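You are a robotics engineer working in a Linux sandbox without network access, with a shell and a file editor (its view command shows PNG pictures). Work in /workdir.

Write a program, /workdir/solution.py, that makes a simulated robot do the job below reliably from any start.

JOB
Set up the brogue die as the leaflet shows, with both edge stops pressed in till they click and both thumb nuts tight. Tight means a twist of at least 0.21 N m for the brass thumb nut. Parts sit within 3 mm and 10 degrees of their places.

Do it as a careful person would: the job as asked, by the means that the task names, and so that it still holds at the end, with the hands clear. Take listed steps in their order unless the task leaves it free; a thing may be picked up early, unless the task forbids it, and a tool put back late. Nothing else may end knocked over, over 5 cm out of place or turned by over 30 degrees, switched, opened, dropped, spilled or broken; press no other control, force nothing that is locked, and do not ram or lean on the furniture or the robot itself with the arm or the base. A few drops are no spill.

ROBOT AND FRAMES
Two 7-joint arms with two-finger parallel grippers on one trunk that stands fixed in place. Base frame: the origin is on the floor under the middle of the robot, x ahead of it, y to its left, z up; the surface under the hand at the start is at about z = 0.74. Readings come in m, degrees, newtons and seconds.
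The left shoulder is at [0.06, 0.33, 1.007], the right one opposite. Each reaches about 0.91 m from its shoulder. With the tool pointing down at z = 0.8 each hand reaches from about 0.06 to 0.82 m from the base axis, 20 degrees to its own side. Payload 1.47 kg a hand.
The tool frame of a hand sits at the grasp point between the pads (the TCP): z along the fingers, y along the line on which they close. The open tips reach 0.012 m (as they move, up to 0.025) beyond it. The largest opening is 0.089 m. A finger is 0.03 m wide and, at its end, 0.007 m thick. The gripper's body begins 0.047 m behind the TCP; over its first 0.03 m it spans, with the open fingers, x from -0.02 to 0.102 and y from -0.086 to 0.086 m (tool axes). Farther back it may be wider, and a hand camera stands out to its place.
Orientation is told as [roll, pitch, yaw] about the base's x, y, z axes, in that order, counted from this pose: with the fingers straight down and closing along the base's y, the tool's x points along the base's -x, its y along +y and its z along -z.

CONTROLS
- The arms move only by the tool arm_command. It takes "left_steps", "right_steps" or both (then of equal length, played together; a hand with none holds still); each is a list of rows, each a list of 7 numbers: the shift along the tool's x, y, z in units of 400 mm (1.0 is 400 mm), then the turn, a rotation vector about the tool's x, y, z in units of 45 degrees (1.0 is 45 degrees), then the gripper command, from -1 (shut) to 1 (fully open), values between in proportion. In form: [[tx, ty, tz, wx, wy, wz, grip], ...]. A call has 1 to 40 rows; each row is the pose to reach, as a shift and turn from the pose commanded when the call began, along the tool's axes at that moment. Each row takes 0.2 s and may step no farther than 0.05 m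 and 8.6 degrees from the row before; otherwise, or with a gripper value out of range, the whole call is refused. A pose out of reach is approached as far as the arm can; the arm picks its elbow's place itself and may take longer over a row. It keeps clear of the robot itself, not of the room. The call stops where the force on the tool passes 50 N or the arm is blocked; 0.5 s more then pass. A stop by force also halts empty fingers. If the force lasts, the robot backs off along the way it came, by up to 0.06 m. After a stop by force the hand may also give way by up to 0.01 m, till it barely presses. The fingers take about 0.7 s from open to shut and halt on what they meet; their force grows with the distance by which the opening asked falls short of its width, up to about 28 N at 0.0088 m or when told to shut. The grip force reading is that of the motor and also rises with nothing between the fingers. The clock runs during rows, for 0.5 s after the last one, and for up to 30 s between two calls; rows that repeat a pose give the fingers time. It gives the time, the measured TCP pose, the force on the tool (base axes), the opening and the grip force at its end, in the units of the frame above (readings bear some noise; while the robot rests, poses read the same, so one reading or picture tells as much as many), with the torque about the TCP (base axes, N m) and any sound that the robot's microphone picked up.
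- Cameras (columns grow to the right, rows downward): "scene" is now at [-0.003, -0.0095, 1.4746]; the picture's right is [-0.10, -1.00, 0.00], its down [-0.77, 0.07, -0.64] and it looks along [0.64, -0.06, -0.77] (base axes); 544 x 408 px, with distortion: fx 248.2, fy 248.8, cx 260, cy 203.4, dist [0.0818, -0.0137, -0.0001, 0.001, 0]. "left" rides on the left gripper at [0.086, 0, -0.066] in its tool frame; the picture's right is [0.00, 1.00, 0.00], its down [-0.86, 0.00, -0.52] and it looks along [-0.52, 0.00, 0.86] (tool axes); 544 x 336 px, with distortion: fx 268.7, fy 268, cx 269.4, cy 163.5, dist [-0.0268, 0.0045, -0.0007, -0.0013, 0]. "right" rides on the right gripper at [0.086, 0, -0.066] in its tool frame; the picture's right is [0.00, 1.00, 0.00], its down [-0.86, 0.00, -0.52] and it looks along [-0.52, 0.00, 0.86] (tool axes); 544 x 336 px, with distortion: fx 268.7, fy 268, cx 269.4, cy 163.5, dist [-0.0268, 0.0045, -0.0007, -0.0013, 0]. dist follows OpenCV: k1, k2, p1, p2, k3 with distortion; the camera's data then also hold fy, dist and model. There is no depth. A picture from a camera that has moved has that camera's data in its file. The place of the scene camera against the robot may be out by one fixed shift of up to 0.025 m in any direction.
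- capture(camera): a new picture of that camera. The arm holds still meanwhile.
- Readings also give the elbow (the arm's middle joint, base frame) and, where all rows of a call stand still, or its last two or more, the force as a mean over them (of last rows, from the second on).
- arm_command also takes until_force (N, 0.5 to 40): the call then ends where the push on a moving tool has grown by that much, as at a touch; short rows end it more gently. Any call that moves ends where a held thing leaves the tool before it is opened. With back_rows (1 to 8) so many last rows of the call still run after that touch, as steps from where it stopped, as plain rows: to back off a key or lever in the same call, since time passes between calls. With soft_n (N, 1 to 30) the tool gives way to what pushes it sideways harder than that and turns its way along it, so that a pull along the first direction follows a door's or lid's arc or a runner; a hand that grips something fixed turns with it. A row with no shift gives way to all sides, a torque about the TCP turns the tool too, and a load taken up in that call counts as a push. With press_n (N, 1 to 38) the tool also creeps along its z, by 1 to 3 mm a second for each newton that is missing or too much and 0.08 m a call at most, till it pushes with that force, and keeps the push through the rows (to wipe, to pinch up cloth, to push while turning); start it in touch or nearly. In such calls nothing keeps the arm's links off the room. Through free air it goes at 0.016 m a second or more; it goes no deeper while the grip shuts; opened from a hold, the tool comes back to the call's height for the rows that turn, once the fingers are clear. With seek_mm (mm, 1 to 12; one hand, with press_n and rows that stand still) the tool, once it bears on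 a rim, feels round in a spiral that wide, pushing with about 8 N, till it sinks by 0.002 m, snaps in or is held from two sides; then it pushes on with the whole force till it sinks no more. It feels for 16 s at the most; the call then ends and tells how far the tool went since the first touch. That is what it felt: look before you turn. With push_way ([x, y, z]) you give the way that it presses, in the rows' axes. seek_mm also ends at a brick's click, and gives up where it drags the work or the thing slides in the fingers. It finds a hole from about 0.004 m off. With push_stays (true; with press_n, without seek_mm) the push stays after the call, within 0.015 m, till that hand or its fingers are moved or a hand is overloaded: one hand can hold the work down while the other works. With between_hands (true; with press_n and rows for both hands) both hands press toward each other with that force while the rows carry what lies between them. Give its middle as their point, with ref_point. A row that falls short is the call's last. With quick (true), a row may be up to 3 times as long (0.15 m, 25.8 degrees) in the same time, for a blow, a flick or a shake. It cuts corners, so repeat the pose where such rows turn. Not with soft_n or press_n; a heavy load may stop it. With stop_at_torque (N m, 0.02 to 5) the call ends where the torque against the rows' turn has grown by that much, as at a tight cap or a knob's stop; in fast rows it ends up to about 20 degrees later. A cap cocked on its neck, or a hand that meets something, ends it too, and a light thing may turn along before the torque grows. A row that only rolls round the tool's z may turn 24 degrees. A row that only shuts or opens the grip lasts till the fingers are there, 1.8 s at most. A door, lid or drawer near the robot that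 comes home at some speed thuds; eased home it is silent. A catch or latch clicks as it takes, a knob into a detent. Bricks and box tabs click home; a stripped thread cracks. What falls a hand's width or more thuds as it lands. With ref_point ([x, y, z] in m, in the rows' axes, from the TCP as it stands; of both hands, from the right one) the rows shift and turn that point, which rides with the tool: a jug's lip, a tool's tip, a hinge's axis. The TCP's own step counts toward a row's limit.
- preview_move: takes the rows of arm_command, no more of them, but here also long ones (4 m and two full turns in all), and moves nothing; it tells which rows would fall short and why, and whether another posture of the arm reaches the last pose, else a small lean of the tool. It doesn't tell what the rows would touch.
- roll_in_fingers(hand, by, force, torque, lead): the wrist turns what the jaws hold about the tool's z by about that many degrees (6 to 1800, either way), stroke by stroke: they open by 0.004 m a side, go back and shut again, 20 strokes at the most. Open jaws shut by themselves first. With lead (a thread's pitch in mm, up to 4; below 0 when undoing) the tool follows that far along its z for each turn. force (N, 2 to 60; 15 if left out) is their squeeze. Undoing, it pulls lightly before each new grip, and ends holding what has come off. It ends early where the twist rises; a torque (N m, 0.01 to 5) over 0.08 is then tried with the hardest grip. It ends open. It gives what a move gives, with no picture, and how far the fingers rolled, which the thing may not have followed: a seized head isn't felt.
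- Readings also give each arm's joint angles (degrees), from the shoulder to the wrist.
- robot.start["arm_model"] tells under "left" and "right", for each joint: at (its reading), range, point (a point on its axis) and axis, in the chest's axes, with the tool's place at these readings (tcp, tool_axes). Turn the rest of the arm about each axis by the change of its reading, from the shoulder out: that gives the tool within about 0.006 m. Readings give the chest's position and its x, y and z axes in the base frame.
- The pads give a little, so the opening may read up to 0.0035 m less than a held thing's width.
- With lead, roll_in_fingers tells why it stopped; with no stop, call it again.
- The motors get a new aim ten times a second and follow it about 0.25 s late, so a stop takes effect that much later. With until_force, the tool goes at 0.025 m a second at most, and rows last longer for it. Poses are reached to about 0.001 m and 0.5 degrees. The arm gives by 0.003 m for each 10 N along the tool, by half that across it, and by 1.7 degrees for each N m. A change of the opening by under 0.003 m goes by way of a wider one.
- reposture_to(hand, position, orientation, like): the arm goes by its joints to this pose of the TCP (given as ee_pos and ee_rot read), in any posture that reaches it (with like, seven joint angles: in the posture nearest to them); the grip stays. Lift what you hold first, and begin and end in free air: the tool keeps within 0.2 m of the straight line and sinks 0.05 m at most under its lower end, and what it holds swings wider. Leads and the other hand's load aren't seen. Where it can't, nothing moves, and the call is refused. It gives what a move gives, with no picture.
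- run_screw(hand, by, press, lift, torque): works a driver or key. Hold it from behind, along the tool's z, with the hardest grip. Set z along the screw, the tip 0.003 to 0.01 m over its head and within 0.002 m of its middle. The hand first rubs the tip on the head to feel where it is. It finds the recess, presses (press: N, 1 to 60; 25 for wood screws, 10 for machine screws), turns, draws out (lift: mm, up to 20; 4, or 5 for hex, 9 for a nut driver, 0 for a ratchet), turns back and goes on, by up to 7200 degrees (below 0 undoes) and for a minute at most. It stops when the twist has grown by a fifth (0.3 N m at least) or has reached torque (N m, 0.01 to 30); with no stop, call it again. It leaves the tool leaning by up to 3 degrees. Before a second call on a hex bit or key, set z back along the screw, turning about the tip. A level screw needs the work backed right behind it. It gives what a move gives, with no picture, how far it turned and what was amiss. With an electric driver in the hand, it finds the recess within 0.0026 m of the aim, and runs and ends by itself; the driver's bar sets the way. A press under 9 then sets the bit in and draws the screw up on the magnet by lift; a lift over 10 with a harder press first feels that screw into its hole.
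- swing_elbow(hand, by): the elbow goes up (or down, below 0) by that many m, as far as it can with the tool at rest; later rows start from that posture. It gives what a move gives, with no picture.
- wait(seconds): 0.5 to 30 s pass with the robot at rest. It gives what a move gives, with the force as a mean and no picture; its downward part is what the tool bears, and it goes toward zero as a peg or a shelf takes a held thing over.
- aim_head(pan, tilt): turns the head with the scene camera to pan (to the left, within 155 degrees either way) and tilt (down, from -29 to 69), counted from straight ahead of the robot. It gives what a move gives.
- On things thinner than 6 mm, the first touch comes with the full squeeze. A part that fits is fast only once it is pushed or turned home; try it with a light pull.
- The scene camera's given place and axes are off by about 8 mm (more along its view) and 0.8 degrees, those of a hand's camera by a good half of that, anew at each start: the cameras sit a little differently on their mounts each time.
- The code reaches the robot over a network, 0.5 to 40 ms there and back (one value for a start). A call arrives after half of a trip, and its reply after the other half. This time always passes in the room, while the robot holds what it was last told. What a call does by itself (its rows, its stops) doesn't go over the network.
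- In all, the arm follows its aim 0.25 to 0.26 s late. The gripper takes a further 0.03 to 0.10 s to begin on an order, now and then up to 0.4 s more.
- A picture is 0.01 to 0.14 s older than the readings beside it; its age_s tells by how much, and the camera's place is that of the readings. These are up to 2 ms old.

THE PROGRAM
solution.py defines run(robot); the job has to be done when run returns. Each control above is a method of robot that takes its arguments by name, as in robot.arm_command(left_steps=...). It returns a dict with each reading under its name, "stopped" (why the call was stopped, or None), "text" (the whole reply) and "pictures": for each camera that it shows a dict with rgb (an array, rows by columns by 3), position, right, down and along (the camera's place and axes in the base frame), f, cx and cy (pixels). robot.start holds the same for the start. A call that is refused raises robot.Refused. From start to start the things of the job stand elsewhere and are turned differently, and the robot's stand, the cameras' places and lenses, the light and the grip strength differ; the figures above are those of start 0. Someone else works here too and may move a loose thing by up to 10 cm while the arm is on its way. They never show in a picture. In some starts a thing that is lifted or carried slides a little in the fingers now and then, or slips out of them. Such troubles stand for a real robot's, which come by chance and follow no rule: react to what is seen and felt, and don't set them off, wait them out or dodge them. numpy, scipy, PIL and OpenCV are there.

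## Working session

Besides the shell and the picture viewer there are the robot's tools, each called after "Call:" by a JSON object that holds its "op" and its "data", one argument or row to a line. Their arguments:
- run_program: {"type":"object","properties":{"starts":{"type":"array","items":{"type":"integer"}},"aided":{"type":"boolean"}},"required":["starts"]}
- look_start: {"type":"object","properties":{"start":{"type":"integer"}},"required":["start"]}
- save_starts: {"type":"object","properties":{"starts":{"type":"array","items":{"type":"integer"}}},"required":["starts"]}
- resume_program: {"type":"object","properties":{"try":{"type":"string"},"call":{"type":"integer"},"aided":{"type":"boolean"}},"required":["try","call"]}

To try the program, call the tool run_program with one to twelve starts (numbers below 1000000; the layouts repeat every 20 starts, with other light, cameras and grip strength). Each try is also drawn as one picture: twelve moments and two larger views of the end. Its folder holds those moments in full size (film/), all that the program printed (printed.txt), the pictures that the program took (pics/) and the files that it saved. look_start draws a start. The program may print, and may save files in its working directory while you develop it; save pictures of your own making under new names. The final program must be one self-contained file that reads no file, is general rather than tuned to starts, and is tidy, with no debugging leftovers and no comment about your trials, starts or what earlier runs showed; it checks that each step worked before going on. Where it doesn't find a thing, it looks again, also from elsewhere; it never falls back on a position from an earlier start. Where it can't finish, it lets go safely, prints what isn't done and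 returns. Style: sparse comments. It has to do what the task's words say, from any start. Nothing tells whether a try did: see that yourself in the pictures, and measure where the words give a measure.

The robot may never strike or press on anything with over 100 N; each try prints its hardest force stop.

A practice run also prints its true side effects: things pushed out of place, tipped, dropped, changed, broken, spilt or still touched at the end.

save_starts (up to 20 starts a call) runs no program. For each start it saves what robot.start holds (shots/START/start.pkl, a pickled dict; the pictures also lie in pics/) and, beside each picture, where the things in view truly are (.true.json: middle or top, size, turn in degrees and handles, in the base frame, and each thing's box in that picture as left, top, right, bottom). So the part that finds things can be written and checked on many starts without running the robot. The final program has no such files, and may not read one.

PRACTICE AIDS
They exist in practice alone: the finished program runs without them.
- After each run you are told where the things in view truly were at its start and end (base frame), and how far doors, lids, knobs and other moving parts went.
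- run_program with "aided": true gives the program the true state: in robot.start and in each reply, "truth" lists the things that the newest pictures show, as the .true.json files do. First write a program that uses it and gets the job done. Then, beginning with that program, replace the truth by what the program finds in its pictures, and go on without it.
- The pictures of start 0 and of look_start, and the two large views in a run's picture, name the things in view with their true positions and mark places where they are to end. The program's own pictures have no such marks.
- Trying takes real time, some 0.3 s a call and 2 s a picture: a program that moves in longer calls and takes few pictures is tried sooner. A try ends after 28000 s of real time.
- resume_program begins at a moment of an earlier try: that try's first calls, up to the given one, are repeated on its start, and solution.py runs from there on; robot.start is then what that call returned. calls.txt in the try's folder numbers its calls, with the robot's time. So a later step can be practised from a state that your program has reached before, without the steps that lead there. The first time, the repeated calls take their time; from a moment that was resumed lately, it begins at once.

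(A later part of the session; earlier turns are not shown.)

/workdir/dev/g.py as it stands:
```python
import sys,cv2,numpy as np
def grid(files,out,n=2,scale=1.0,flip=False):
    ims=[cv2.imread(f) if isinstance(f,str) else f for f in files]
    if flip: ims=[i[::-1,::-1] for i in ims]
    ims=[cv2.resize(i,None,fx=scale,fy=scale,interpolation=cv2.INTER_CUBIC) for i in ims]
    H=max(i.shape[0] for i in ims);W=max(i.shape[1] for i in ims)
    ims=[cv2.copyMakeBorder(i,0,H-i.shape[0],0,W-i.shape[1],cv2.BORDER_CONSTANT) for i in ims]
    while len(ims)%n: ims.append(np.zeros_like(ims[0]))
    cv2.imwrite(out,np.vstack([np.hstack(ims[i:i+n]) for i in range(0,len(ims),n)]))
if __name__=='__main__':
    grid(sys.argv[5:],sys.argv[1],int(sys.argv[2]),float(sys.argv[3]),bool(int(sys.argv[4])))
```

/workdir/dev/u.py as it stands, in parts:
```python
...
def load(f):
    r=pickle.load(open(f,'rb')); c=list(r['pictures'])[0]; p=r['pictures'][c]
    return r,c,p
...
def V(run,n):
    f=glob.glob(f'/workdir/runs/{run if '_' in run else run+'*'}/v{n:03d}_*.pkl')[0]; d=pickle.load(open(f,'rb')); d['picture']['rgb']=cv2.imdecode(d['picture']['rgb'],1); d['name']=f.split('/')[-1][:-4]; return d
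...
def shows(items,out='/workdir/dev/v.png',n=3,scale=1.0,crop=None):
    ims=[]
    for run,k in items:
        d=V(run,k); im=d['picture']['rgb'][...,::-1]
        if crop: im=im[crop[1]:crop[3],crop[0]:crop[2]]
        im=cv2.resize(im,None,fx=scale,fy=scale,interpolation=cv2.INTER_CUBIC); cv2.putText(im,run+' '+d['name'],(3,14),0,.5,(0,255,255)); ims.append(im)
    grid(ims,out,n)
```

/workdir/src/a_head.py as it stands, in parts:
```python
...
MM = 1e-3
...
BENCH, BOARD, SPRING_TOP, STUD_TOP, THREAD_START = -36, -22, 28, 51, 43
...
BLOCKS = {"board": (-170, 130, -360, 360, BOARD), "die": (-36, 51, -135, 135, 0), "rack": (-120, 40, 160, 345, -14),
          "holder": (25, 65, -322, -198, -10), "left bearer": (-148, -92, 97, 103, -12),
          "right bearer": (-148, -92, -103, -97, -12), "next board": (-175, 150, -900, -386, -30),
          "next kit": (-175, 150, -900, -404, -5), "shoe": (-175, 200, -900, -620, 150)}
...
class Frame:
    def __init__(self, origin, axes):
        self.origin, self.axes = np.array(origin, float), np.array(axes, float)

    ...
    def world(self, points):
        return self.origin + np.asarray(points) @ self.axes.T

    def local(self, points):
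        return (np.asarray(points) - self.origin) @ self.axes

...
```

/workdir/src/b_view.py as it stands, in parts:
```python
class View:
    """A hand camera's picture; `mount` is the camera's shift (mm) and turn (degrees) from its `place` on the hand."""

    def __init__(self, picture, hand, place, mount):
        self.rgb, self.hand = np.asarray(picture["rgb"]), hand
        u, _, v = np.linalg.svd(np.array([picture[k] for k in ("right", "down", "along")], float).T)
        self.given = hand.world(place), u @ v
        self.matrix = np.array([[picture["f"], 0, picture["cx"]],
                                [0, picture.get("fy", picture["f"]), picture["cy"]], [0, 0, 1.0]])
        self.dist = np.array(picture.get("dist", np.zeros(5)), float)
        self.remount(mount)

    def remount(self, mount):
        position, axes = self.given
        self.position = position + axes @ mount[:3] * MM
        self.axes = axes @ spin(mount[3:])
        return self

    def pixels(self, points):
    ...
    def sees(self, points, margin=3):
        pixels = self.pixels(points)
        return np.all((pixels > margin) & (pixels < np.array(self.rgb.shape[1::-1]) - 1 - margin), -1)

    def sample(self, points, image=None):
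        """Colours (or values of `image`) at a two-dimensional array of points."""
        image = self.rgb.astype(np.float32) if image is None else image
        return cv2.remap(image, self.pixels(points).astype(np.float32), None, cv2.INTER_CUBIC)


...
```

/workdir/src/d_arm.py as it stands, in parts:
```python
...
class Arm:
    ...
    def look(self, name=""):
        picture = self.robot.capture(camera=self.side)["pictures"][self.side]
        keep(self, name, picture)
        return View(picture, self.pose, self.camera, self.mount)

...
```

```bash
cd /workdir; for s in 16 17; do echo == $s; grep -v "^{" runs/012_start$s/log.txt | grep -v "  pic" | cut -c1-200 | head -42; done
```

```text
== 16
    1 l 2 t1 p 480.1,330.8,1047.2 h180 l0 e 0.1,0.7,0.2 a0.2 F 0.1,-1.6,1.0 w88.7/89.0  
    3 l 3 t6 p 400.8,410.4,1066.9 h-0 l0 e 0.8,0.3,-0.1 a0.4 F -0.2,1.0,0.4 w88.7/89.0  
    4 r 7 t8 p 481.2,-329.0,1046.4 h-180 l0 e 1.2,0.9,-0.6 a0.0 F -0.1,-0.2,-0.2 w88.7/89.0  
    6 r 3 t13 p 399.0,-410.8,1066.3 h-0 l0 e -1.0,-0.9,-0.7 a0.2 F 0.1,0.2,-0.3 w88.7/89.0  
    7 l 10 t17 p 499.5,-19.4,999.6 h-0 l25 e -0.5,0.6,-0.4 a0.4 F -0.7,0.5,-0.6 w88.7/89.0  
    9 l 6 t20 p 658.3,17.8,866.1 h0 l40 e 0.2,-0.9,0.1 a0.3 F -0.2,-0.5,-0.5 w88.7/89.0  
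    11 l 9 t22 p 647.6,27.8,860.5 h-62 l35 e -0.4,-0.8,-0.5 a0.5 F -0.2,0.3,-0.3 w88.7/89.0  
    13 l 8 t24 p 576.6,17.0,855.8 h-107 l10 e -1.5,-1.0,-0.2 a0.4 F -0.1,0.6,-0.3 w88.7/89.0  
    15 l 12 t27 p 557.8,47.9,860.2 h-27 l10 e -0.1,0.0,-0.8 a0.4 F 0.5,-0.3,-0.1 w88.7/89.0  
    17 l 11 t30 p 577.6,47.3,855.5 h48 l15 e -0.3,-0.7,-0.5 a0.5 F -0.3,-0.7,0.0 w88.7/89.0  
    19 l 10 t33 p 577.2,57.4,860.4 h114 l-0 e -0.6,-0.6,-0.6 a0.1 F 0.4,-0.1,-0.5 w88.7/89.0  
  # mount [-2.17  7.57 -2.2   0.33 -0.04  0.65] [(array([684.81,  19.79, 775.99]), np.float64(-0.13)), (array([564.96,  20.08, 772.06]), np.float64(-0.15))] med 0.054 133 jit 0.33
    21 l 2 t43 p 576.3,56.3,940.7 h114 l-0 e -1.5,-1.7,-0.3 a0.2 F -0.5,0.7,0.0 w88.7/89.0  
    25 l 15 t46 p 595.6,248.8,996.6 h-0 l35 e 0.3,-1.2,0.6 a0.5 F -0.5,-0.1,0.0 w88.7/89.0  
    27 l 6 t48 p 593.1,17.1,996.5 h-0 l35 e -1.7,-2.9,0.5 a0.4 F -0.8,0.2,-0.3 w88.7/89.0  
    29 l 5 t50 p 591.5,-179.6,993.4 h-0 l35 e -2.8,0.4,-2.6 a0.4 F 0.3,0.0,0.4 w88.7/89.0  
small punch 0 False
    31 l 13 t53 p 587.7,249.9,835.2 h-0 l35 e 1.1,-0.1,0.0 a0.3 F 0.1,0.7,0.6 w18.9/18.5  
    32 l 8 t55 p 587.4,249.8,805.2 h-0 l35 e 0.8,-0.2,0.0 a0.3 F -0.6,0.6,-0.1 w18.9/18.5 until=8 
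    33 l 2 t57 p 587.4,249.8,805.1 h-0 l35 e 0.8,-0.2,-0.1 a0.3 F 0.0,-0.2,0.0 w8.9/0.0  
    34 l 5 t58 p 586.6,249.9,890.1 h-0 l35 e 0.0,-0.1,-0.1 a0.3 F 0.4,0.0,0.2 w8.9/0.0  
    35 l 12 t61 p 693.2,-25.1,836.3 h-0 l35 e -0.7,-0.9,-0.9 a0.3 F -0.4,-0.1,-0.6 w8.9/0.0  
    36 l 5 t63 p 694.0,-26.0,827.0 h-0 l35 e 0.1,-1.8,8.8 a0.3 F 0.1,0.7,-0.1 w8.9/0.0 until=8 ['stopped in row 5 (left): touch']
    37 l 2 t64 p 692.9,-25.0,827.0 h-0 l35 e -1.0,-0.8,0.0 a0.3 F 0.1,-0.5,0.1 w11.6/12.0  
    38 l 5 t66 p 693.0,-26.3,909.6 h-0 l35 e -0.9,-2.1,-0.4 a0.3 F 0.4,0.5,0.6 w11.6/12.0  
small punch 1 False
    39 l 9 t68 p 642.8,205.3,836.0 h-0 l35 e 1.3,-0.6,0.8 a0.3 F -0.4,0.4,-0.1 w18.6/18.5  
    40 l 8 t70 p 641.7,205.3,805.5 h-0 l35 e 0.2,-0.6,0.3 a0.3 F 0.2,0.7,-0.1 w18.6/18.5 until=8 
    41 l 2 t71 p 641.7,205.3,805.3 h-0 l35 e 0.2,-0.6,0.1 a0.3 F -0.1,-0.7,0.2 w9.1/0.0  
    42 l 5 t73 p 641.8,205.0,890.4 h-0 l35 e 0.3,-0.9,0.2 a0.2 F 0.4,-0.4,-0.5 w9.1/0.0  
    43 l 10 t75 p 694.5,18.8,837.2 h-0 l35 e 0.5,-1.0,0.0 a0.3 F -1.0,0.0,-0.5 w9.1/0.0  
    44 l 5 t77 p 694.4,19.2,817.5 h-0 l35 e 0.4,-0.6,-0.7 a0.3 F 0.0,2.7,0.7 w9.1/0.0 until=8 
    45 l 2 t78 p 694.0,18.4,817.4 h-0 l35 e -0.0,-1.4,-0.8 a0.3 F -0.4,0.2,0.0 w11.4/12.0  
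    46 l 5 t80 p 692.4,18.7,909.7 h-0 l35 e -1.6,-1.1,-0.3 a0.3 F 0.4,0.4,-0.4 w11.4/12.0  
small punch 2 False
    47 l 11 t83 p 588.1,337.2,835.4 h-0 l35 e 1.3,-0.8,0.2 a0.4 F 0.4,-0.1,0.1 w18.8/18.5  
    48 l 8 t85 p 587.9,337.2,805.2 h-0 l35 e 1.1,-0.8,0.0 a0.3 F 0.3,0.6,-0.9 w18.8/18.5 until=8 
    49 l 2 t86 p 587.9,337.3,805.3 h-0 l35 e 1.1,-0.7,0.1 a0.3 F 0.7,0.3,-0.5 w9.1/0.0  
    50 l 5 t88 p 588.4,336.6,890.8 h-0 l35 e 1.6,-1.4,0.6 a0.3 F 0.3,0.0,0.0 w8.8/0.0  
    51 l 12 t92 p 693.9,62.5,836.8 h-0 l35 e -0.2,-1.3,-0.4 a0.3 F -0.1,-0.4,0.3 w8.8/0.0  
    52 l 5 t93 p 694.4,61.3,826.9 h-0 l35 e 0.3,-2.5,8.7 a0.5 F 0.1,0.2,0.8 w8.8/0.0 until=8 ['stopped in row 5 (left): touch']
    53 l 2 t94 p 694.0,62.4,826.1 h-0 l35 e -0.1,-1.4,-0.8 a0.3 F 0.5,0.1,-0.1 w11.4/12.0  
== 17
    1 l 40 t9 p 459.1,368.9,1045.0 h-133 l-0 e 0.0,-1.1,-0.2 a0.3 F -0.2,-1.0,0.5 w88.9/89.0  
    2 l 6 t10 p 479.7,330.0,1048.0 h180 l0 e -0.4,-0.1,1.1 a0.3 F 0.2,0.0,-0.3 w88.9/89.0  
    4 l 3 t16 p 400.1,409.0,1066.0 h-0 l-0 e 0.0,-1.1,-0.9 a0.2 F 0.3,0.4,0.3 w88.9/89.0  
    5 r 40 t24 p 467.4,-298.4,1052.2 h-133 l-0 e -0.0,-0.8,0.3 a0.3 F -0.4,0.2,1.1 w88.9/89.0  
    6 r 6 t26 p 481.7,-330.7,1048.2 h180 l0 e 1.6,-0.8,1.3 a0.3 F -0.6,-0.3,-0.3 w88.9/89.0  
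    8 r 3 t31 p 400.8,-410.2,1064.4 h0 l0 e 0.7,-0.3,-2.5 a0.5 F 0.5,0.0,-0.5 w88.9/89.0  
    9 l 10 t34 p 495.3,-22.3,997.5 h-0 l25 e -4.7,-2.3,-2.5 a0.4 F -0.2,0.0,1.0 w88.9/89.0  
    11 l 6 t37 p 649.9,-26.7,865.6 h0 l40 e -3.4,-2.2,-0.4 a0.4 F -0.1,-1.0,0.7 w88.9/89.0  
    13 l 10 t39 p 641.2,-15.4,860.8 h-65 l35 e -2.0,-0.8,-0.2 a0.5 F -0.1,-1.2,-0.1 w88.9/89.0  
    15 l 8 t41 p 572.6,-25.4,856.0 h-110 l10 e -0.7,-0.4,0.0 a0.3 F 1.2,0.0,0.3 w88.9/89.0  
    17 l 12 t44 p 551.0,5.1,858.6 h-30 l10 e -2.1,0.2,-2.4 a0.4 F 0.4,-1.0,-0.3 w88.9/89.0  
    19 l 11 t47 p 571.1,5.5,855.9 h45 l15 e -2.0,0.5,-0.1 a0.5 F 0.5,-0.1,-0.2 w88.9/89.0  
    21 l 10 t50 p 572.0,15.7,860.7 h110 l0 e -1.1,0.7,-0.3 a0.3 F 0.4,-0.3,-0.5 w88.9/89.0  
  # mount [ 5.92  3.23 -9.24  0.02 -0.11  0.14] [(array([684.94, -30.1 , 776.21]), np.float64(-0.06)), (array([565.03, -29.9 , 772.24]), np.float64(-0.1))] med 0.039 130 jit 0.27
    23 l 2 t60 p 574.3,14.3,938.2 h110 l0 e 1.2,-0.7,-2.8 a0.3 F 1.2,0.5,-0.4 w88.9/89.0  
    27 l 15 t63 p 594.3,199.5,994.1 h-0 l35 e -0.9,-0.5,-2.1 a0.3 F -1.1,-0.7,0.1 w88.9/89.0  
    29 l 6 t65 p 591.6,-33.2,994.2 h-0 l35 e -3.3,-3.2,-2.0 a0.3 F 0.0,-1.2,0.7 w88.9/89.0  
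    31 l 5 t67 p 593.8,-231.7,996.4 h0 l35 e -0.9,-1.7,0.2 a0.2 F 0.7,0.5,1.2 w88.9/89.0  
small punch 0 False
    33 l 13 t70 p 585.9,201.5,837.0 h-0 l35 e -0.5,1.5,1.6 a0.4 F -0.5,0.6,-0.3 w18.8/18.5  
    34 l 8 t72 p 586.0,199.0,804.1 h-0 l35 e -0.4,-1.0,-1.3 a0.4 F 0.3,0.3,-0.9 w18.8/18.5 until=8 
    35 l 2 t73 p 586.1,198.9,804.0 h-0 l35 e -0.3,-1.1,-1.4 a0.4 F 0.1,-0.6,-1.0 w9.3/0.0  
    36 l 5 t75 p 585.0,200.3,889.4 h-0 l35 e -1.4,0.3,-1.0 a0.4 F -0.5,-0.6,0.3 w9.3/0.0  
    37 l 12 t78 p 689.4,-74.7,835.1 h-0 l35 e -4.7,-0.6,-2.3 a0.3 F 0.1,0.1,-0.4 w9.3/0.0  
    38 l 5 t79 p 691.4,-75.7,825.9 h-0 l35 e -2.7,-1.6,7.5 a0.4 F -0.1,0.2,1.1 w8.8/0.0 until=8 ['stopped in row 5 (left): touch']
    39 l 2 t80 p 690.7,-74.4,825.6 h-0 l35 e -3.4,-0.3,-0.3 a0.4 F 0.8,-0.5,-1.2 w11.6/12.0  
    40 l 5 t82 p 692.2,-74.1,910.9 h-0 l35 e -1.9,0.0,0.9 a0.4 F -0.5,0.5,0.0 w11.6/12.0  
small punch 1 False
    41 l 9 t84 p 639.2,157.4,836.6 h-0 l35 e -2.2,1.5,1.2 a0.4 F 0.2,0.5,0.1 w18.7/18.5  
    42 l 8 t86 p 640.1,155.8,806.8 h-0 l35 e -1.3,-0.1,1.4 a0.4 F -0.2,0.1,0.4 w18.7/18.5 until=8 
    43 l 2 t88 p 640.3,155.8,807.0 h-0 l35 e -1.1,-0.1,1.6 a0.4 F 0.2,-0.1,0.0 w9.2/0.0  
    44 l 5 t89 p 641.0,154.4,892.5 h-0 l35 e -0.4,-1.5,2.1 a0.3 F -0.1,0.6,-0.5 w8.6/0.0  
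    45 l 10 t92 p 691.3,-30.0,837.1 h-0 l35 e -2.9,0.1,-0.3 a0.3 F -0.8,0.1,-0.8 w8.6/0.0  
    46 l 5 t93 p 692.4,-32.3,828.8 h-0 l35 e -1.8,-2.2,10.4 a0.3 F -0.2,0.4,0.4 w8.6/0.0 until=8 ['stopped in row 5 (left): touch']
    47 l 2 t94 p 691.2,-30.6,828.6 h-0 l35 e -3.0,-0.5,-0.2 a0.3 F -0.4,0.2,-0.2 w11.9/12.0  
    48 l 5 t96 p 691.0,-29.2,908.1 h-0 l35 e -3.2,0.9,-1.9 a0.3 F -0.7,0.1,-0.7 w11.9/12.0  
small punch 2 False
    49 l 11 t99 p 586.3,287.9,835.7 h-0 l35 e -0.2,-0.1,0.3 a0.4 F -0.1,-0.6,-0.9 w18.9/18.5  
    50 l 8 t101 p 586.2,287.9,806.9 h-0 l35 e -0.3,-0.1,1.5 a0.3 F -0.1,-0.1,0.0 w18.9/18.5 until=8 
    51 l 2 t102 p 586.0,287.8,806.8 h-0 l35 e -0.5,-0.2,1.4 a0.4 F 0.1,-1.1,0.3 w9.3/0.0  
    52 l 5 t103 p 587.1,288.5,891.2 h-0 l35 e 0.6,0.5,0.8 a0.3 F -0.4,0.1,-0.1 w9.3/0.0  
    53 l 12 t106 p 693.9,13.4,836.8 h-0 l35 e -0.3,-0.5,-0.6 a0.3 F -0.2,0.0,-0.7 w8.7/0.0  
```

```bash
cd /workdir; cat src/old/c_arm.py 2>/dev/null | head -5; sed -n 1,200p src/c_arm.py | grep -n "aim" | head -40; ls src/old; grep -v "  pic" runs/011_start3/log.txt | cut -c1-160 | sed -n 1,40p
```

```text
class Arm:
    """One arm, moved in the base frame. `aim` is the pose last commanded, from which rows count."""

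    def __init__(self, robot, side):
        self.robot, self.side, self.reading = robot, side, robot.start
2:    """One arm, moved in the base frame. `aim` is the pose last commanded, from which rows count."""
12:        self.aim = self.pose
39:            (origin, axes), rows = self.aim, []
44:            self.aim = position, turned
48:                self.aim = self.pose
53:        poses, (position, axes) = [], self.aim
63:        axes = self.aim[1] if axes is None else axes
67:        return self.move(self.aim[0] + by, **options)
77:            self.aim = self.pose
82:        self.play([self.aim] * 2)
89:        self.aim = self.pose
a_head.py
b_view.py
c_arm.py
x1.py
x2.py
x3.py
x4.py
x5.py
x6.py
    1 l 8 t2 p 479.2,332.6,1051.3 e -0.8,2.6,1.3 F 0.4,0.9,-0.4 Tz -0.01 w88.7/89.0  
    3 r 4 t8 p 478.9,-332.7,1049.1 e -1.1,-2.7,-0.9 F -1.0,0.1,-0.3 Tz 0.01 w88.4/89.0  
    5 r 7 t13 p 497.2,-60.3,999.5 e -2.8,-0.3,-0.5 F -1.0,-0.5,-0.3 Tz 0.02 w88.4/89.0  
  # (array([ 0.68504019, -0.08026845,  0.776     ]), -0.03583036218599034) (array([ 0.5639043 , -0.08021758,  0.772     ]), -0.28552305665954236)
    7 r 6 t16 p 655.1,-81.9,863.0 e 0.1,-1.7,-3.0 F -0.3,0.5,0.3 Tz 0.0 w88.4/89.0  
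    9 r 9 t18 p 644.4,-90.3,860.5 e -0.6,-0.1,-0.5 F 0.5,0.4,1.4 Tz 0.02 w88.4/89.0  
    11 r 8 t20 p 573.0,-80.9,855.1 e -2.0,-0.7,-0.9 F -0.1,0.0,0.0 Tz -0.03 w88.4/89.0  
    13 r 11 t23 p 553.9,-109.9,861.3 e -1.1,0.3,0.3 F 0.3,0.6,-0.3 Tz 0.04 w88.4/89.0  
    15 r 11 t26 p 574.5,-109.5,855.4 e -0.5,0.7,-0.6 F 0.1,-0.7,-0.8 Tz -0.05 w88.4/89.0  
    17 r 10 t28 p 574.1,-120.2,860.0 e -0.9,-0.0,-1.0 F 0.2,1.1,-0.4 Tz 0.01 w88.4/89.0  
  # mount [-1.74 -0.26  3.03  0.24  0.14 -0.14] [(array([684.94, -78.56, 776.68]), 0.15), (array([565.1 , -78.9 , 772.72]), 0.15)] med 0.055 [(0, 0, 7), (0, 1, 
    19 r 8 t37 p 573.9,-121.2,939.5 e -1.1,-1.0,-1.5 F 0.0,-0.1,-0.5 Tz -0.02 w88.4/89.0  
    20 r 8 t39 p 450.1,-328.8,998.9 e 0.1,1.2,-1.1 F 1.1,0.5,-0.9 Tz 0.01 w88.4/89.0  
    21 r 7 t42 p 622.5,-76.7,1026.5 e -2.4,2.0,-0.2 F -0.4,-0.5,0.6 Tz -0.01 w88.4/89.0  
    23 r 6 t43 p 625.2,-329.3,1025.0 e -0.4,-0.6,-1.7 F 0.0,-0.4,0.1 Tz 0.0 w88.4/89.0  
    25 r 3 t44 p 514.0,-330.2,1024.9 e -1.6,-1.2,-1.8 F 0.1,-0.1,-0.7 Tz 0.03 w88.4/89.0  
    27 r 3 t46 p 449.0,-330.2,998.8 e -1.0,-0.2,-1.2 F 0.9,-0.8,0.0 Tz 0.0 w88.4/89.0  
    28 l 8 t48 p 499.0,-20.7,998.1 e -1.0,-0.7,-1.9 F 0.4,-0.7,-0.1 Tz -0.03 w88.7/89.0  
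  # (array([ 0.68280836, -0.07757648,  0.776     ]), 0.0) (array([ 0.56513496, -0.07737622,  0.772     ]), 0.1498213915900095)
    30 l 6 t52 p 653.0,-74.7,865.3 e 0.2,2.9,-0.7 F -0.2,-0.7,-0.4 Tz 0.01 w88.7/89.0  
    32 l 10 t54 p 642.9,-66.9,859.3 e 0.1,0.7,-1.7 F -0.4,-1.6,1.2 Tz 0.03 w88.7/89.0  
    34 l 8 t56 p 573.5,-76.0,854.4 e 0.7,1.6,-1.6 F 0.1,-0.8,-0.2 Tz 0.01 w88.7/89.0  
    36 l 11 t59 p 553.0,-46.5,858.9 e 0.2,1.1,-2.1 F 1.2,0.5,-0.6 Tz 0.01 w88.7/89.0  
    38 l 11 t62 p 573.9,-45.7,854.9 e 1.1,1.9,-1.1 F 0.3,0.8,0.4 Tz 0.0 w88.7/89.0  
    40 l 10 t64 p 571.8,-35.1,860.1 e -1.0,2.5,-0.9 F 1.1,-0.4,0.6 Tz 0.01 w88.7/89.0  
  # mount [ 1.62  0.3  -7.96 -0.16  0.13  0.09] [(array([685.19, -81.37, 776.95]), -0.03), (array([565.29, -81.23, 772.97]), -0.05)] med 0.054 [(0, 0, 7), (0, 1
    42 l 6 t74 p 574.1,-37.1,941.2 e 1.3,0.5,0.2 F 0.4,0.3,-0.3 Tz -0.02 w88.7/89.0  
    43 l 9 t77 p 450.4,332.7,999.7 e 0.4,2.7,-0.3 F 0.9,-0.3,0.0 Tz -0.02 w88.7/89.0  
    44 l 5 t79 p 557.3,168.5,897.6 e 2.0,-0.2,0.7 F -0.5,-0.1,-0.4 Tz 0.01 w88.7/89.0  
PUNCH s (-95, 230) (13, -44) 30
    46 l 5 t81 p 589.2,149.8,835.5 e 0.2,1.1,-0.7 F -0.2,-1.1,0.0 Tz -0.01 w18.8/18.5  
    47 l 7 t83 p 588.8,150.8,804.3 e -0.2,2.1,-1.9 F -0.4,0.1,-0.8 Tz -0.02 w18.8/18.5 {'until_force': 8} 
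    48 l 2 t84 p 588.7,150.9,804.2 e -0.3,2.2,-2.0 F 0.1,0.5,0.5 Tz 0.0 w9.4/0.0  
      truth small punch -0.3,2.3,-0.4 tilt 1 yaw -90.0
    50 l 4 t86 p 588.6,151.9,882.3 e -0.4,3.2,-3.9 F 0.5,0.0,0.6 Tz -0.02 w9.4/0.0  
    51 l 13 t89 p 697.6,-124.7,834.2 e 0.7,0.7,-2.0 F 0.6,0.6,-1.0 Tz 0.0 w8.8/0.0  
      truth small punch -0.2,1.9,-0.4 tilt 1 yaw -90.0
    53 l 6 t91 p 697.1,-124.4,824.4 e 0.2,1.0,5.2 F -0.1,1.6,-1.3 Tz 0.0 w8.8/0.0 {'until_force': 8} ['stopped in row 6 (left hand): touch']
    55 l 2 t109 p 698.3,-122.8,810.2 e 1.2,1.6,-14.2 F -8.6,-3.5,8.4 Tz -0.02 w8.8/0.0 {'press_n': 8, 'seek_mm': 4, 'push_way': [-0.5, 0.006045948768466424, 0.8
      truth small punch -1.0,2.6,1.5 tilt 3 yaw -97.0
```

```bash
cd /workdir; cat > dev/an2.py <<'E'
import re,numpy as np
for s in (16,17,19,20):
    P=[];E=[]
    for l in open(f'runs/012_start{s}/log.txt'):
        m=re.match(r'\s+(\d+) l (\d+) t\d+ p (\S+) h\S+ l\S+ e (\S+) a',l)
        if m and int(m[1])>8 and 'stopped' not in l and int(m[2])>2 and 'out of' not in l:
            P.append(eval(m[3]));E.append(eval(m[4]))
        if 'out of reach' in l: print(s,'short',l[:20]);break
    P=np.array(P);E=np.array(E);n=len(P)
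    A=np.zeros((n,3,6));Q=P-[450,330,1027]
    for i,q in enumerate(Q):
        A[i,:,:3]=np.eye(3);A[i,:,3:]=-np.array([[0,-q[2],q[1]],[q[2],0,-q[0]],[-q[1],q[0],0]])
    x=np.linalg.lstsq(A.reshape(-1,6),E.ravel(),rcond=None)[0]
    print(s,n,'mean',E.mean(0).round(1),'sd',E.std(0).round(2),'fit',x[:3].round(1),np.degrees(x[3:]).round(2),'res',(E-A@x).std(0).round(2))
    print('  by time',[E[i:i+12].mean(0).round(1).tolist() for i in range(0,n,12)])
E
python3 dev/an2.py; ls runs/012_start16 runs/012_start17 | grep near | head -30; grep -h "^[a-z]* punch -\?[0-9.]*," runs/012_start*/log.txt
```

```text
16 75 mean [ 0.4 -1.   0. ] sd [0.99 0.69 0.65] fit [ 1.  -0.3 -0.1] [ 0.13 -0.16 -0.32] res [0.55 0.64 0.55]
  by time [[-0.4, -0.7, -0.3], [0.3, -1.0, -0.1], [1.0, -1.3, 0.1], [0.6, -1.2, -0.1], [0.6, -0.6, 0.1], [0.6, -1.0, 0.4], [0.5, -1.4, -0.0]]
17 71 mean [-1.1 -0.3 -0.3] sd [1.23 1.16 1.32] fit [-0.7 -0.  -0.1] [ 0.13 -0.12 -0.19] res [1.07 1.18 1.29]
  by time [[-1.8, -0.8, -0.8], [-1.5, 0.0, 0.2], [-0.9, -0.2, 0.2], [-0.8, -0.6, -0.0], [-0.4, 0.1, -0.6], [-1.2, -0.4, -0.6]]
19 69 mean [-0.  -1.  -0.5] sd [0.78 0.7  0.99] fit [ 1.  -0.  -0.5] [-0.26  0.27 -0.1 ] res [0.7  0.62 0.75]
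  by time [[-0.6, -0.9, 0.9], [-0.5, -1.3, -0.2], [-0.4, -1.3, -0.8], [0.2, -1.1, -0.6], [0.6, -0.7, -1.1], [0.8, -0.8, -1.3]]
20 65 mean [-0.1 -1.  -0.2] sd [1.08 1.01 1.13] fit [ 0.9 -0.1 -0.6] [-0.26  0.25 -0.07] res [1.02 1.   0.9 ]
  by time [[-0.9, -0.8, 0.9], [-0.6, -1.4, 0.1], [-0.2, -0.9, -0.5], [0.1, -0.5, -0.4], [0.8, -1.0, -1.0], [0.9, -1.1, -0.1]]
v016_near.pkl
v017_near.pkl
v018_near.pkl
v019_near.pkl
v020_near.pkl
v021_near.pkl
v022_near.pkl
v023_near.pkl
v024_near.pkl
v025_near.pkl
v026_near.pkl
v027_near.pkl
v028_near.pkl
v029_near.pkl
v030_near.pkl
v031_near.pkl
v016_near.pkl
v017_near.pkl
v018_near.pkl
v019_near.pkl
v020_near.pkl
v021_near.pkl
v022_near.pkl
v023_near.pkl
v024_near.pkl
v025_near.pkl
large punch 18.3,-66.7,6.0 89 -99.0
large punch 19.2,-21.7,6.0 90 -89.0
large punch 28.4,331.3,-7.0 90 -46.0
large punch 27.7,201.3,-7.0 90 -45.0
small punch 34.1,45.3,4.0 90 -83.0
small punch 35.3,-41.7,4.0 90 -86.0
small punch 15.0,76.2,4.0 90 -128.0
diamond punch -61.9,26.1,-17.0 90 -85.0
large punch 18.1,-21.9,5.8 90 -91.0
small punch 32.1,-41.9,3.8 90 -81.0
small punch 32.1,3.1,3.8 90 -82.0
small punch 11.0,73.1,3.8 90 -138.0
diamond punch -76.0,31.0,-8.2 66 -107.0
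large punch 21.6,335.9,-6.8 90 -31.0
small punch 15.9,77.9,4.2 90 -130.0
diamond punch -76.1,29.8,-7.8 66 -101.0
diamond punch -70.4,312.8,-7.8 90 -121.0
diamond punch -81.0,23.8,-3.9 57 -97.0
```

```bash
cd /workdir; python3 -c "
import sys; sys.path.insert(0,'dev')
from u import *
shows([('012_start16',8),('012_start16',9),('012_start16',10),('012_start16',16),('012_start16',24),('012_start16',30),('012_start17',20),('012_start19',12),('012_start19',10)],n=3)"
```

```text
(no output)
```

View /workdir/dev/v.png

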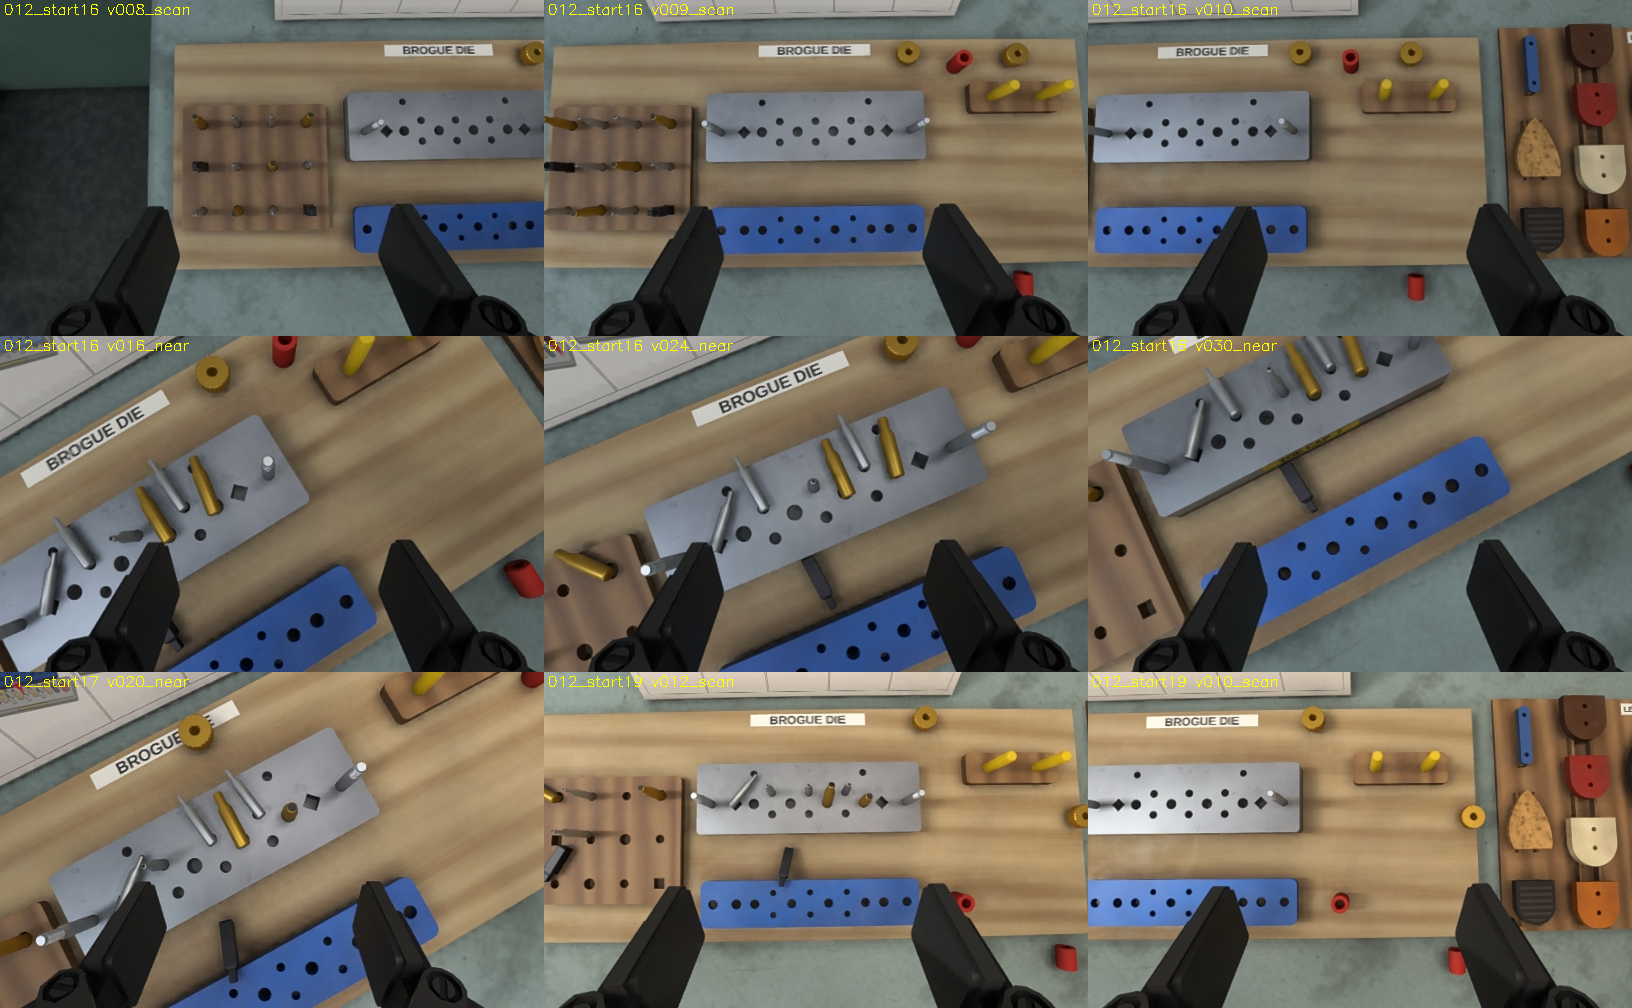

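```bash
cd /workdir; cat > dev/s.py <<'E'
import sys,glob,re,pickle,numpy as np,cv2
sys.path.insert(0,'/workdir/dev')
from u import V,shows,grid
def lib(*files):
    import types
    m=types.ModuleType('lib'); sys.modules['lib']=m
    m.__dict__.update({'dbg':lambda *a:None,'keep':lambda *a:None,'trace':lambda *a:None,'_p':lambda *a:''})
    exec(compile(''.join(open('/workdir/src/'+f).read() for f in files),'lib','exec'),m.__dict__); return m
def pics(run,name='*'):
    for f in sorted(glob.glob(f'/workdir/runs/{run}/v*_{name}.pkl')):
        d=pickle.load(open(f,'rb')); d['picture']['rgb']=cv2.imdecode(d['picture']['rgb'],1); d['name']=f.split('/')[-1][:-4]; d['run']=f.split('/')[-2]; yield d
def runs(p): return sorted([f.split('/')[-1] for f in glob.glob(f'/workdir/runs/{p}_start*')],key=lambda s:int(s.split('start')[1]))
_wood={}
def view(G,d):
    v=G.View(d['picture'],G.Frame(*d['pose']),d['camera'],d['mount'],d['width'],d['wood']); v.d=d
    v.die=d['die'] and G.Frame(*d['die'])
    if v.wood is None and v.die:
        k=d['run'],d['side']
        if k not in _wood:
            _wood[k]=G.wood_colour([G.View(e['picture'],G.Frame(*e['pose']),e['camera'],d['mount'],e['width'],None) for e in pics(d['run'],'cal') if e['side']==d['side']],v.die)
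        v.wood=_wood[k]
    return v
def views(G,run,name='*'):
    return [view(G,d) for d in pics(run,name)]
def one(G,run,n):
    d=V(run,n); d['run']=run; return view(G,d)
E
python3 - <<'E'
import re
s=open('/workdir/src/b_view.py').read()
s=s.replace('''    def __init__(self, picture, hand, place, mount):
        self.rgb, self.hand = np.asarray(picture["rgb"]), hand
''','''    def __init__(self, picture, hand, place, mount, opening, wood):
        self.rgb, self.hand, self.opening, self.wood = np.asarray(picture["rgb"]), hand, opening, wood
''')
open('/workdir/src/b_view.py','w').write(s)
s=open('/workdir/src/d_arm.py').read()
s=s.replace("return View(picture, self.pose, self.camera, self.mount)","return View(picture, self.pose, self.camera, self.mount, self.width, self.wood)")
open('/workdir/src/d_arm.py','w').write(s)
E
cat > src/c_sight.py <<'E'
def wood_colour(views, die):
    """The board's colour in this camera, against which all colours are judged."""
    points = die.world(np.array([[(x, y, BOARD) for y in range(-100, 101, 5)] for x in (-70, -60, -50, 70, 80)]) * MM)
    return np.median(np.concatenate([view.sample(points)[view.sees(points)] for view in views]), 0)


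def ramp(value, low, high):
    return np.clip((value - low) / (high - low), 0, 1)


def disc(size):
    return cv2.getStructuringElement(cv2.MORPH_ELLIPSE, (size, size))


def likeness(view, colour):
    """How much each pixel looks like that colour, from 0 to 1."""
    rgb = cv2.GaussianBlur(view.rgb.astype(np.float32), (0, 0), 0.6)
    logs = np.log((rgb + 4) / (view.wood + 4)).astype(np.float32)
    green, blue = logs[..., 1] - logs[..., 0], logs[..., 2] - logs[..., 0]
    bright = np.log((rgb.max(2) + 4) / (view.wood.max() + 4)).astype(np.float32)
    gold = ramp(2.3 * green - blue, 0.15, 0.45) * ramp(-blue, 0.15, 0.45)
    red = ramp(-green, 0.3, 0.7) * ramp(blue - green, -0.5, -0.2)
    if colour == "gold":
        return gold
    if colour == "red":
        return red
    plain = (1 - gold) * (1 - red) * ramp(blue, 1.5, 1.1)
    if colour == "black":
        return plain * ramp(-bright, 0.55, 0.95) * ramp(blue, -0.15, 0.1)
    ground = np.log((cv2.medianBlur(rgb.max(2).astype(np.uint8), 35) + 4.0) / (view.wood.max() + 4))
    return cv2.morphologyEx(plain * ramp(np.abs(bright - ground), 0.07, 0.25), cv2.MORPH_CLOSE, disc(5)).astype(np.float32)
E
cat > dev/t.py <<'E'
from s import *
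G=lib('a_head.py','b_view.py','c_sight.py')
ims=[]
for r,n in [('012_start16',24),('012_start17',20),('012_start19',12)]:
    v=one(G,r,n)
    a=np.dstack([G.likeness(v,'black'),G.likeness(v,'gold'),G.likeness(v,'red')])
    ims+=[v.rgb[...,::-1].copy(),(a*255).astype(np.uint8),cv2.cvtColor((G.likeness(v,'steel')*255).astype(np.uint8),cv2.COLOR_GRAY2BGR)]
grid(ims,'/workdir/dev/v.png',3)
E
cd dev; python3 t.py
```

```text
(no output)
```

View /workdir/dev/v.png

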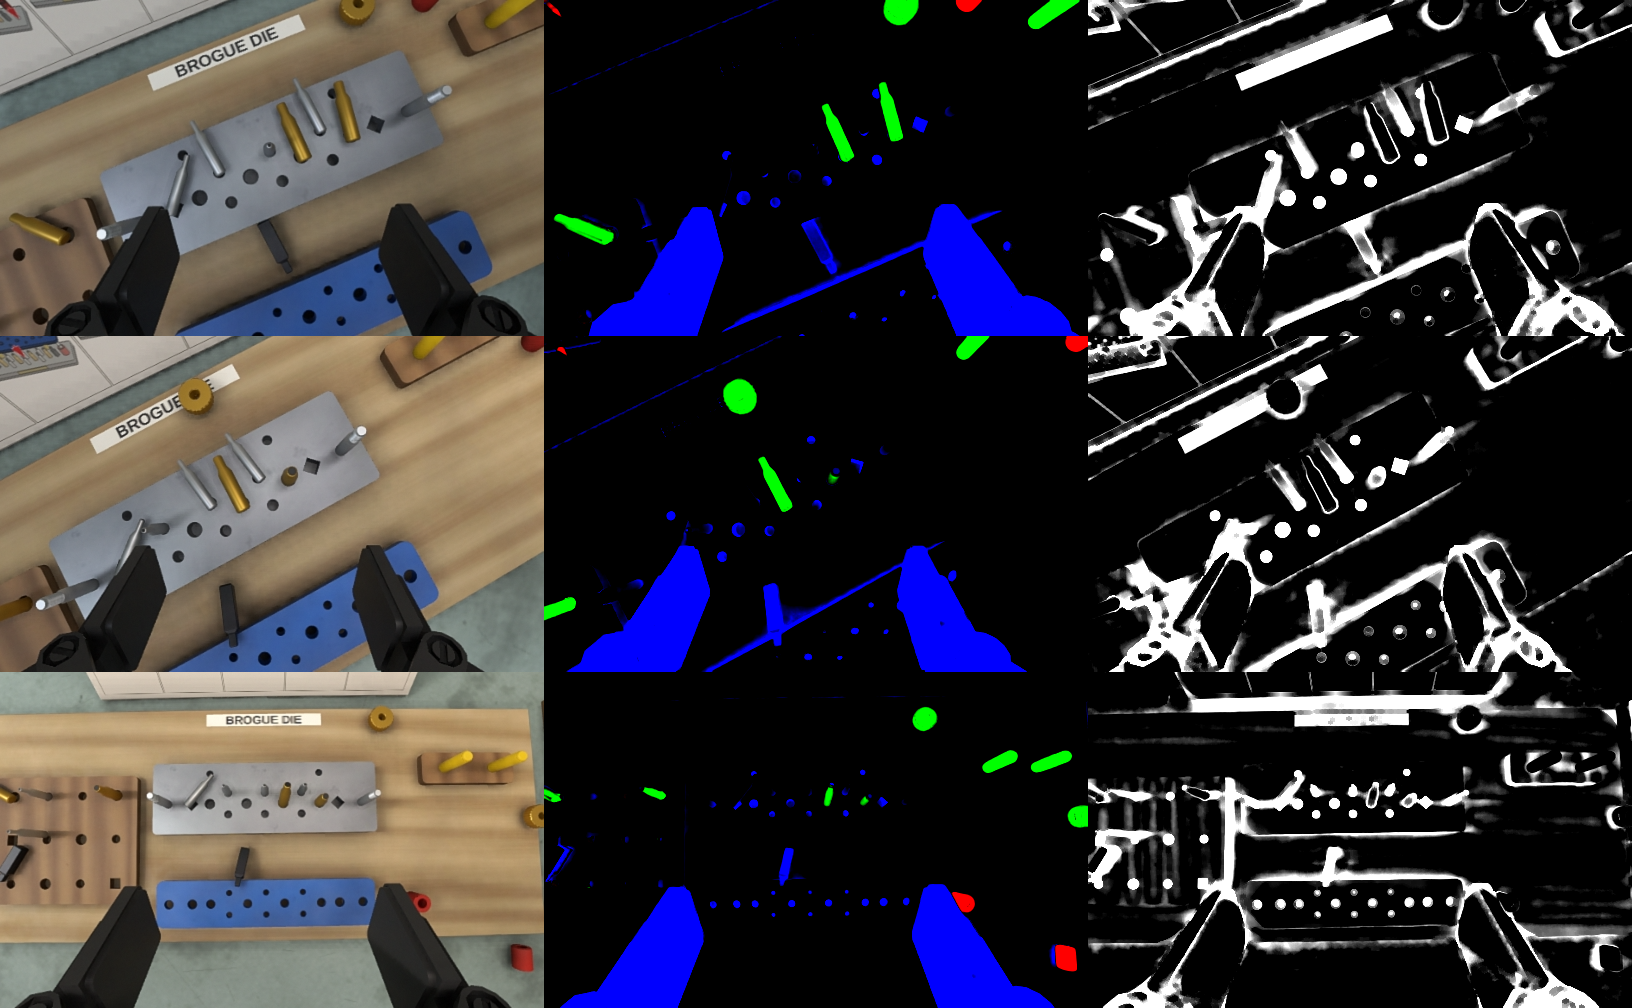

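```bash
cd /workdir; python3 - <<'E'
import sys; sys.path.insert(0,'dev')
from s import *
G=lib('a_head.py','b_view.py','c_sight.py')
import numpy as np
v=one(G,'012_start17',5); v2=one(G,'012_start17',3); die=one(G,'012_start17',9).die; m=V('012_start17',9)['mount']
ims=[]
for n in (1,3,7,8):
    v=one(G,'012_start17',n).remount(m)
    im=cv2.resize(v.rgb[...,::-1],None,fx=1.5,fy=1.5,interpolation=cv2.INTER_CUBIC)
    for k,(x0,x1,y0,y1,z) in G.BLOCKS.items():
        if k in('shoe',): continue
        c=np.array([(x0,y0,z),(x1,y0,z),(x1,y1,z),(x0,y1,z),(x0,y0,z)],float)
        P=np.concatenate([np.linspace(a,b,20) for a,b in zip(c,c[1:])])
        cv2.polylines(im,[((v.pixels(die.world(P*1e-3))+.5)*1.5-.5).round().astype(np.int32)],False,(0,0,255),1)
    ims.append(im)
grid(ims,'/workdir/dev/v.png',2)
t=V('012_start17',9)['truth']
for e in t:
    if 'punch' not in e['name']: print(e['name'],(die.local(e['centre'])*1e3).round(),e['size'],e['yaw'])
E
```

```text
blue stripper plate [-120.   -0.   -8.] [0.262, 0.056, 0.008] -90.0
red rubber spring [ 117. -247.   -8.] [0.021, 0.021, 0.028] -63.0
red rubber spring [   6. -340.   -8.] [0.021, 0.021, 0.028] -125.0
brass thumb nut [105. -31. -14.] [0.03, 0.03, 0.016] -94.0
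```

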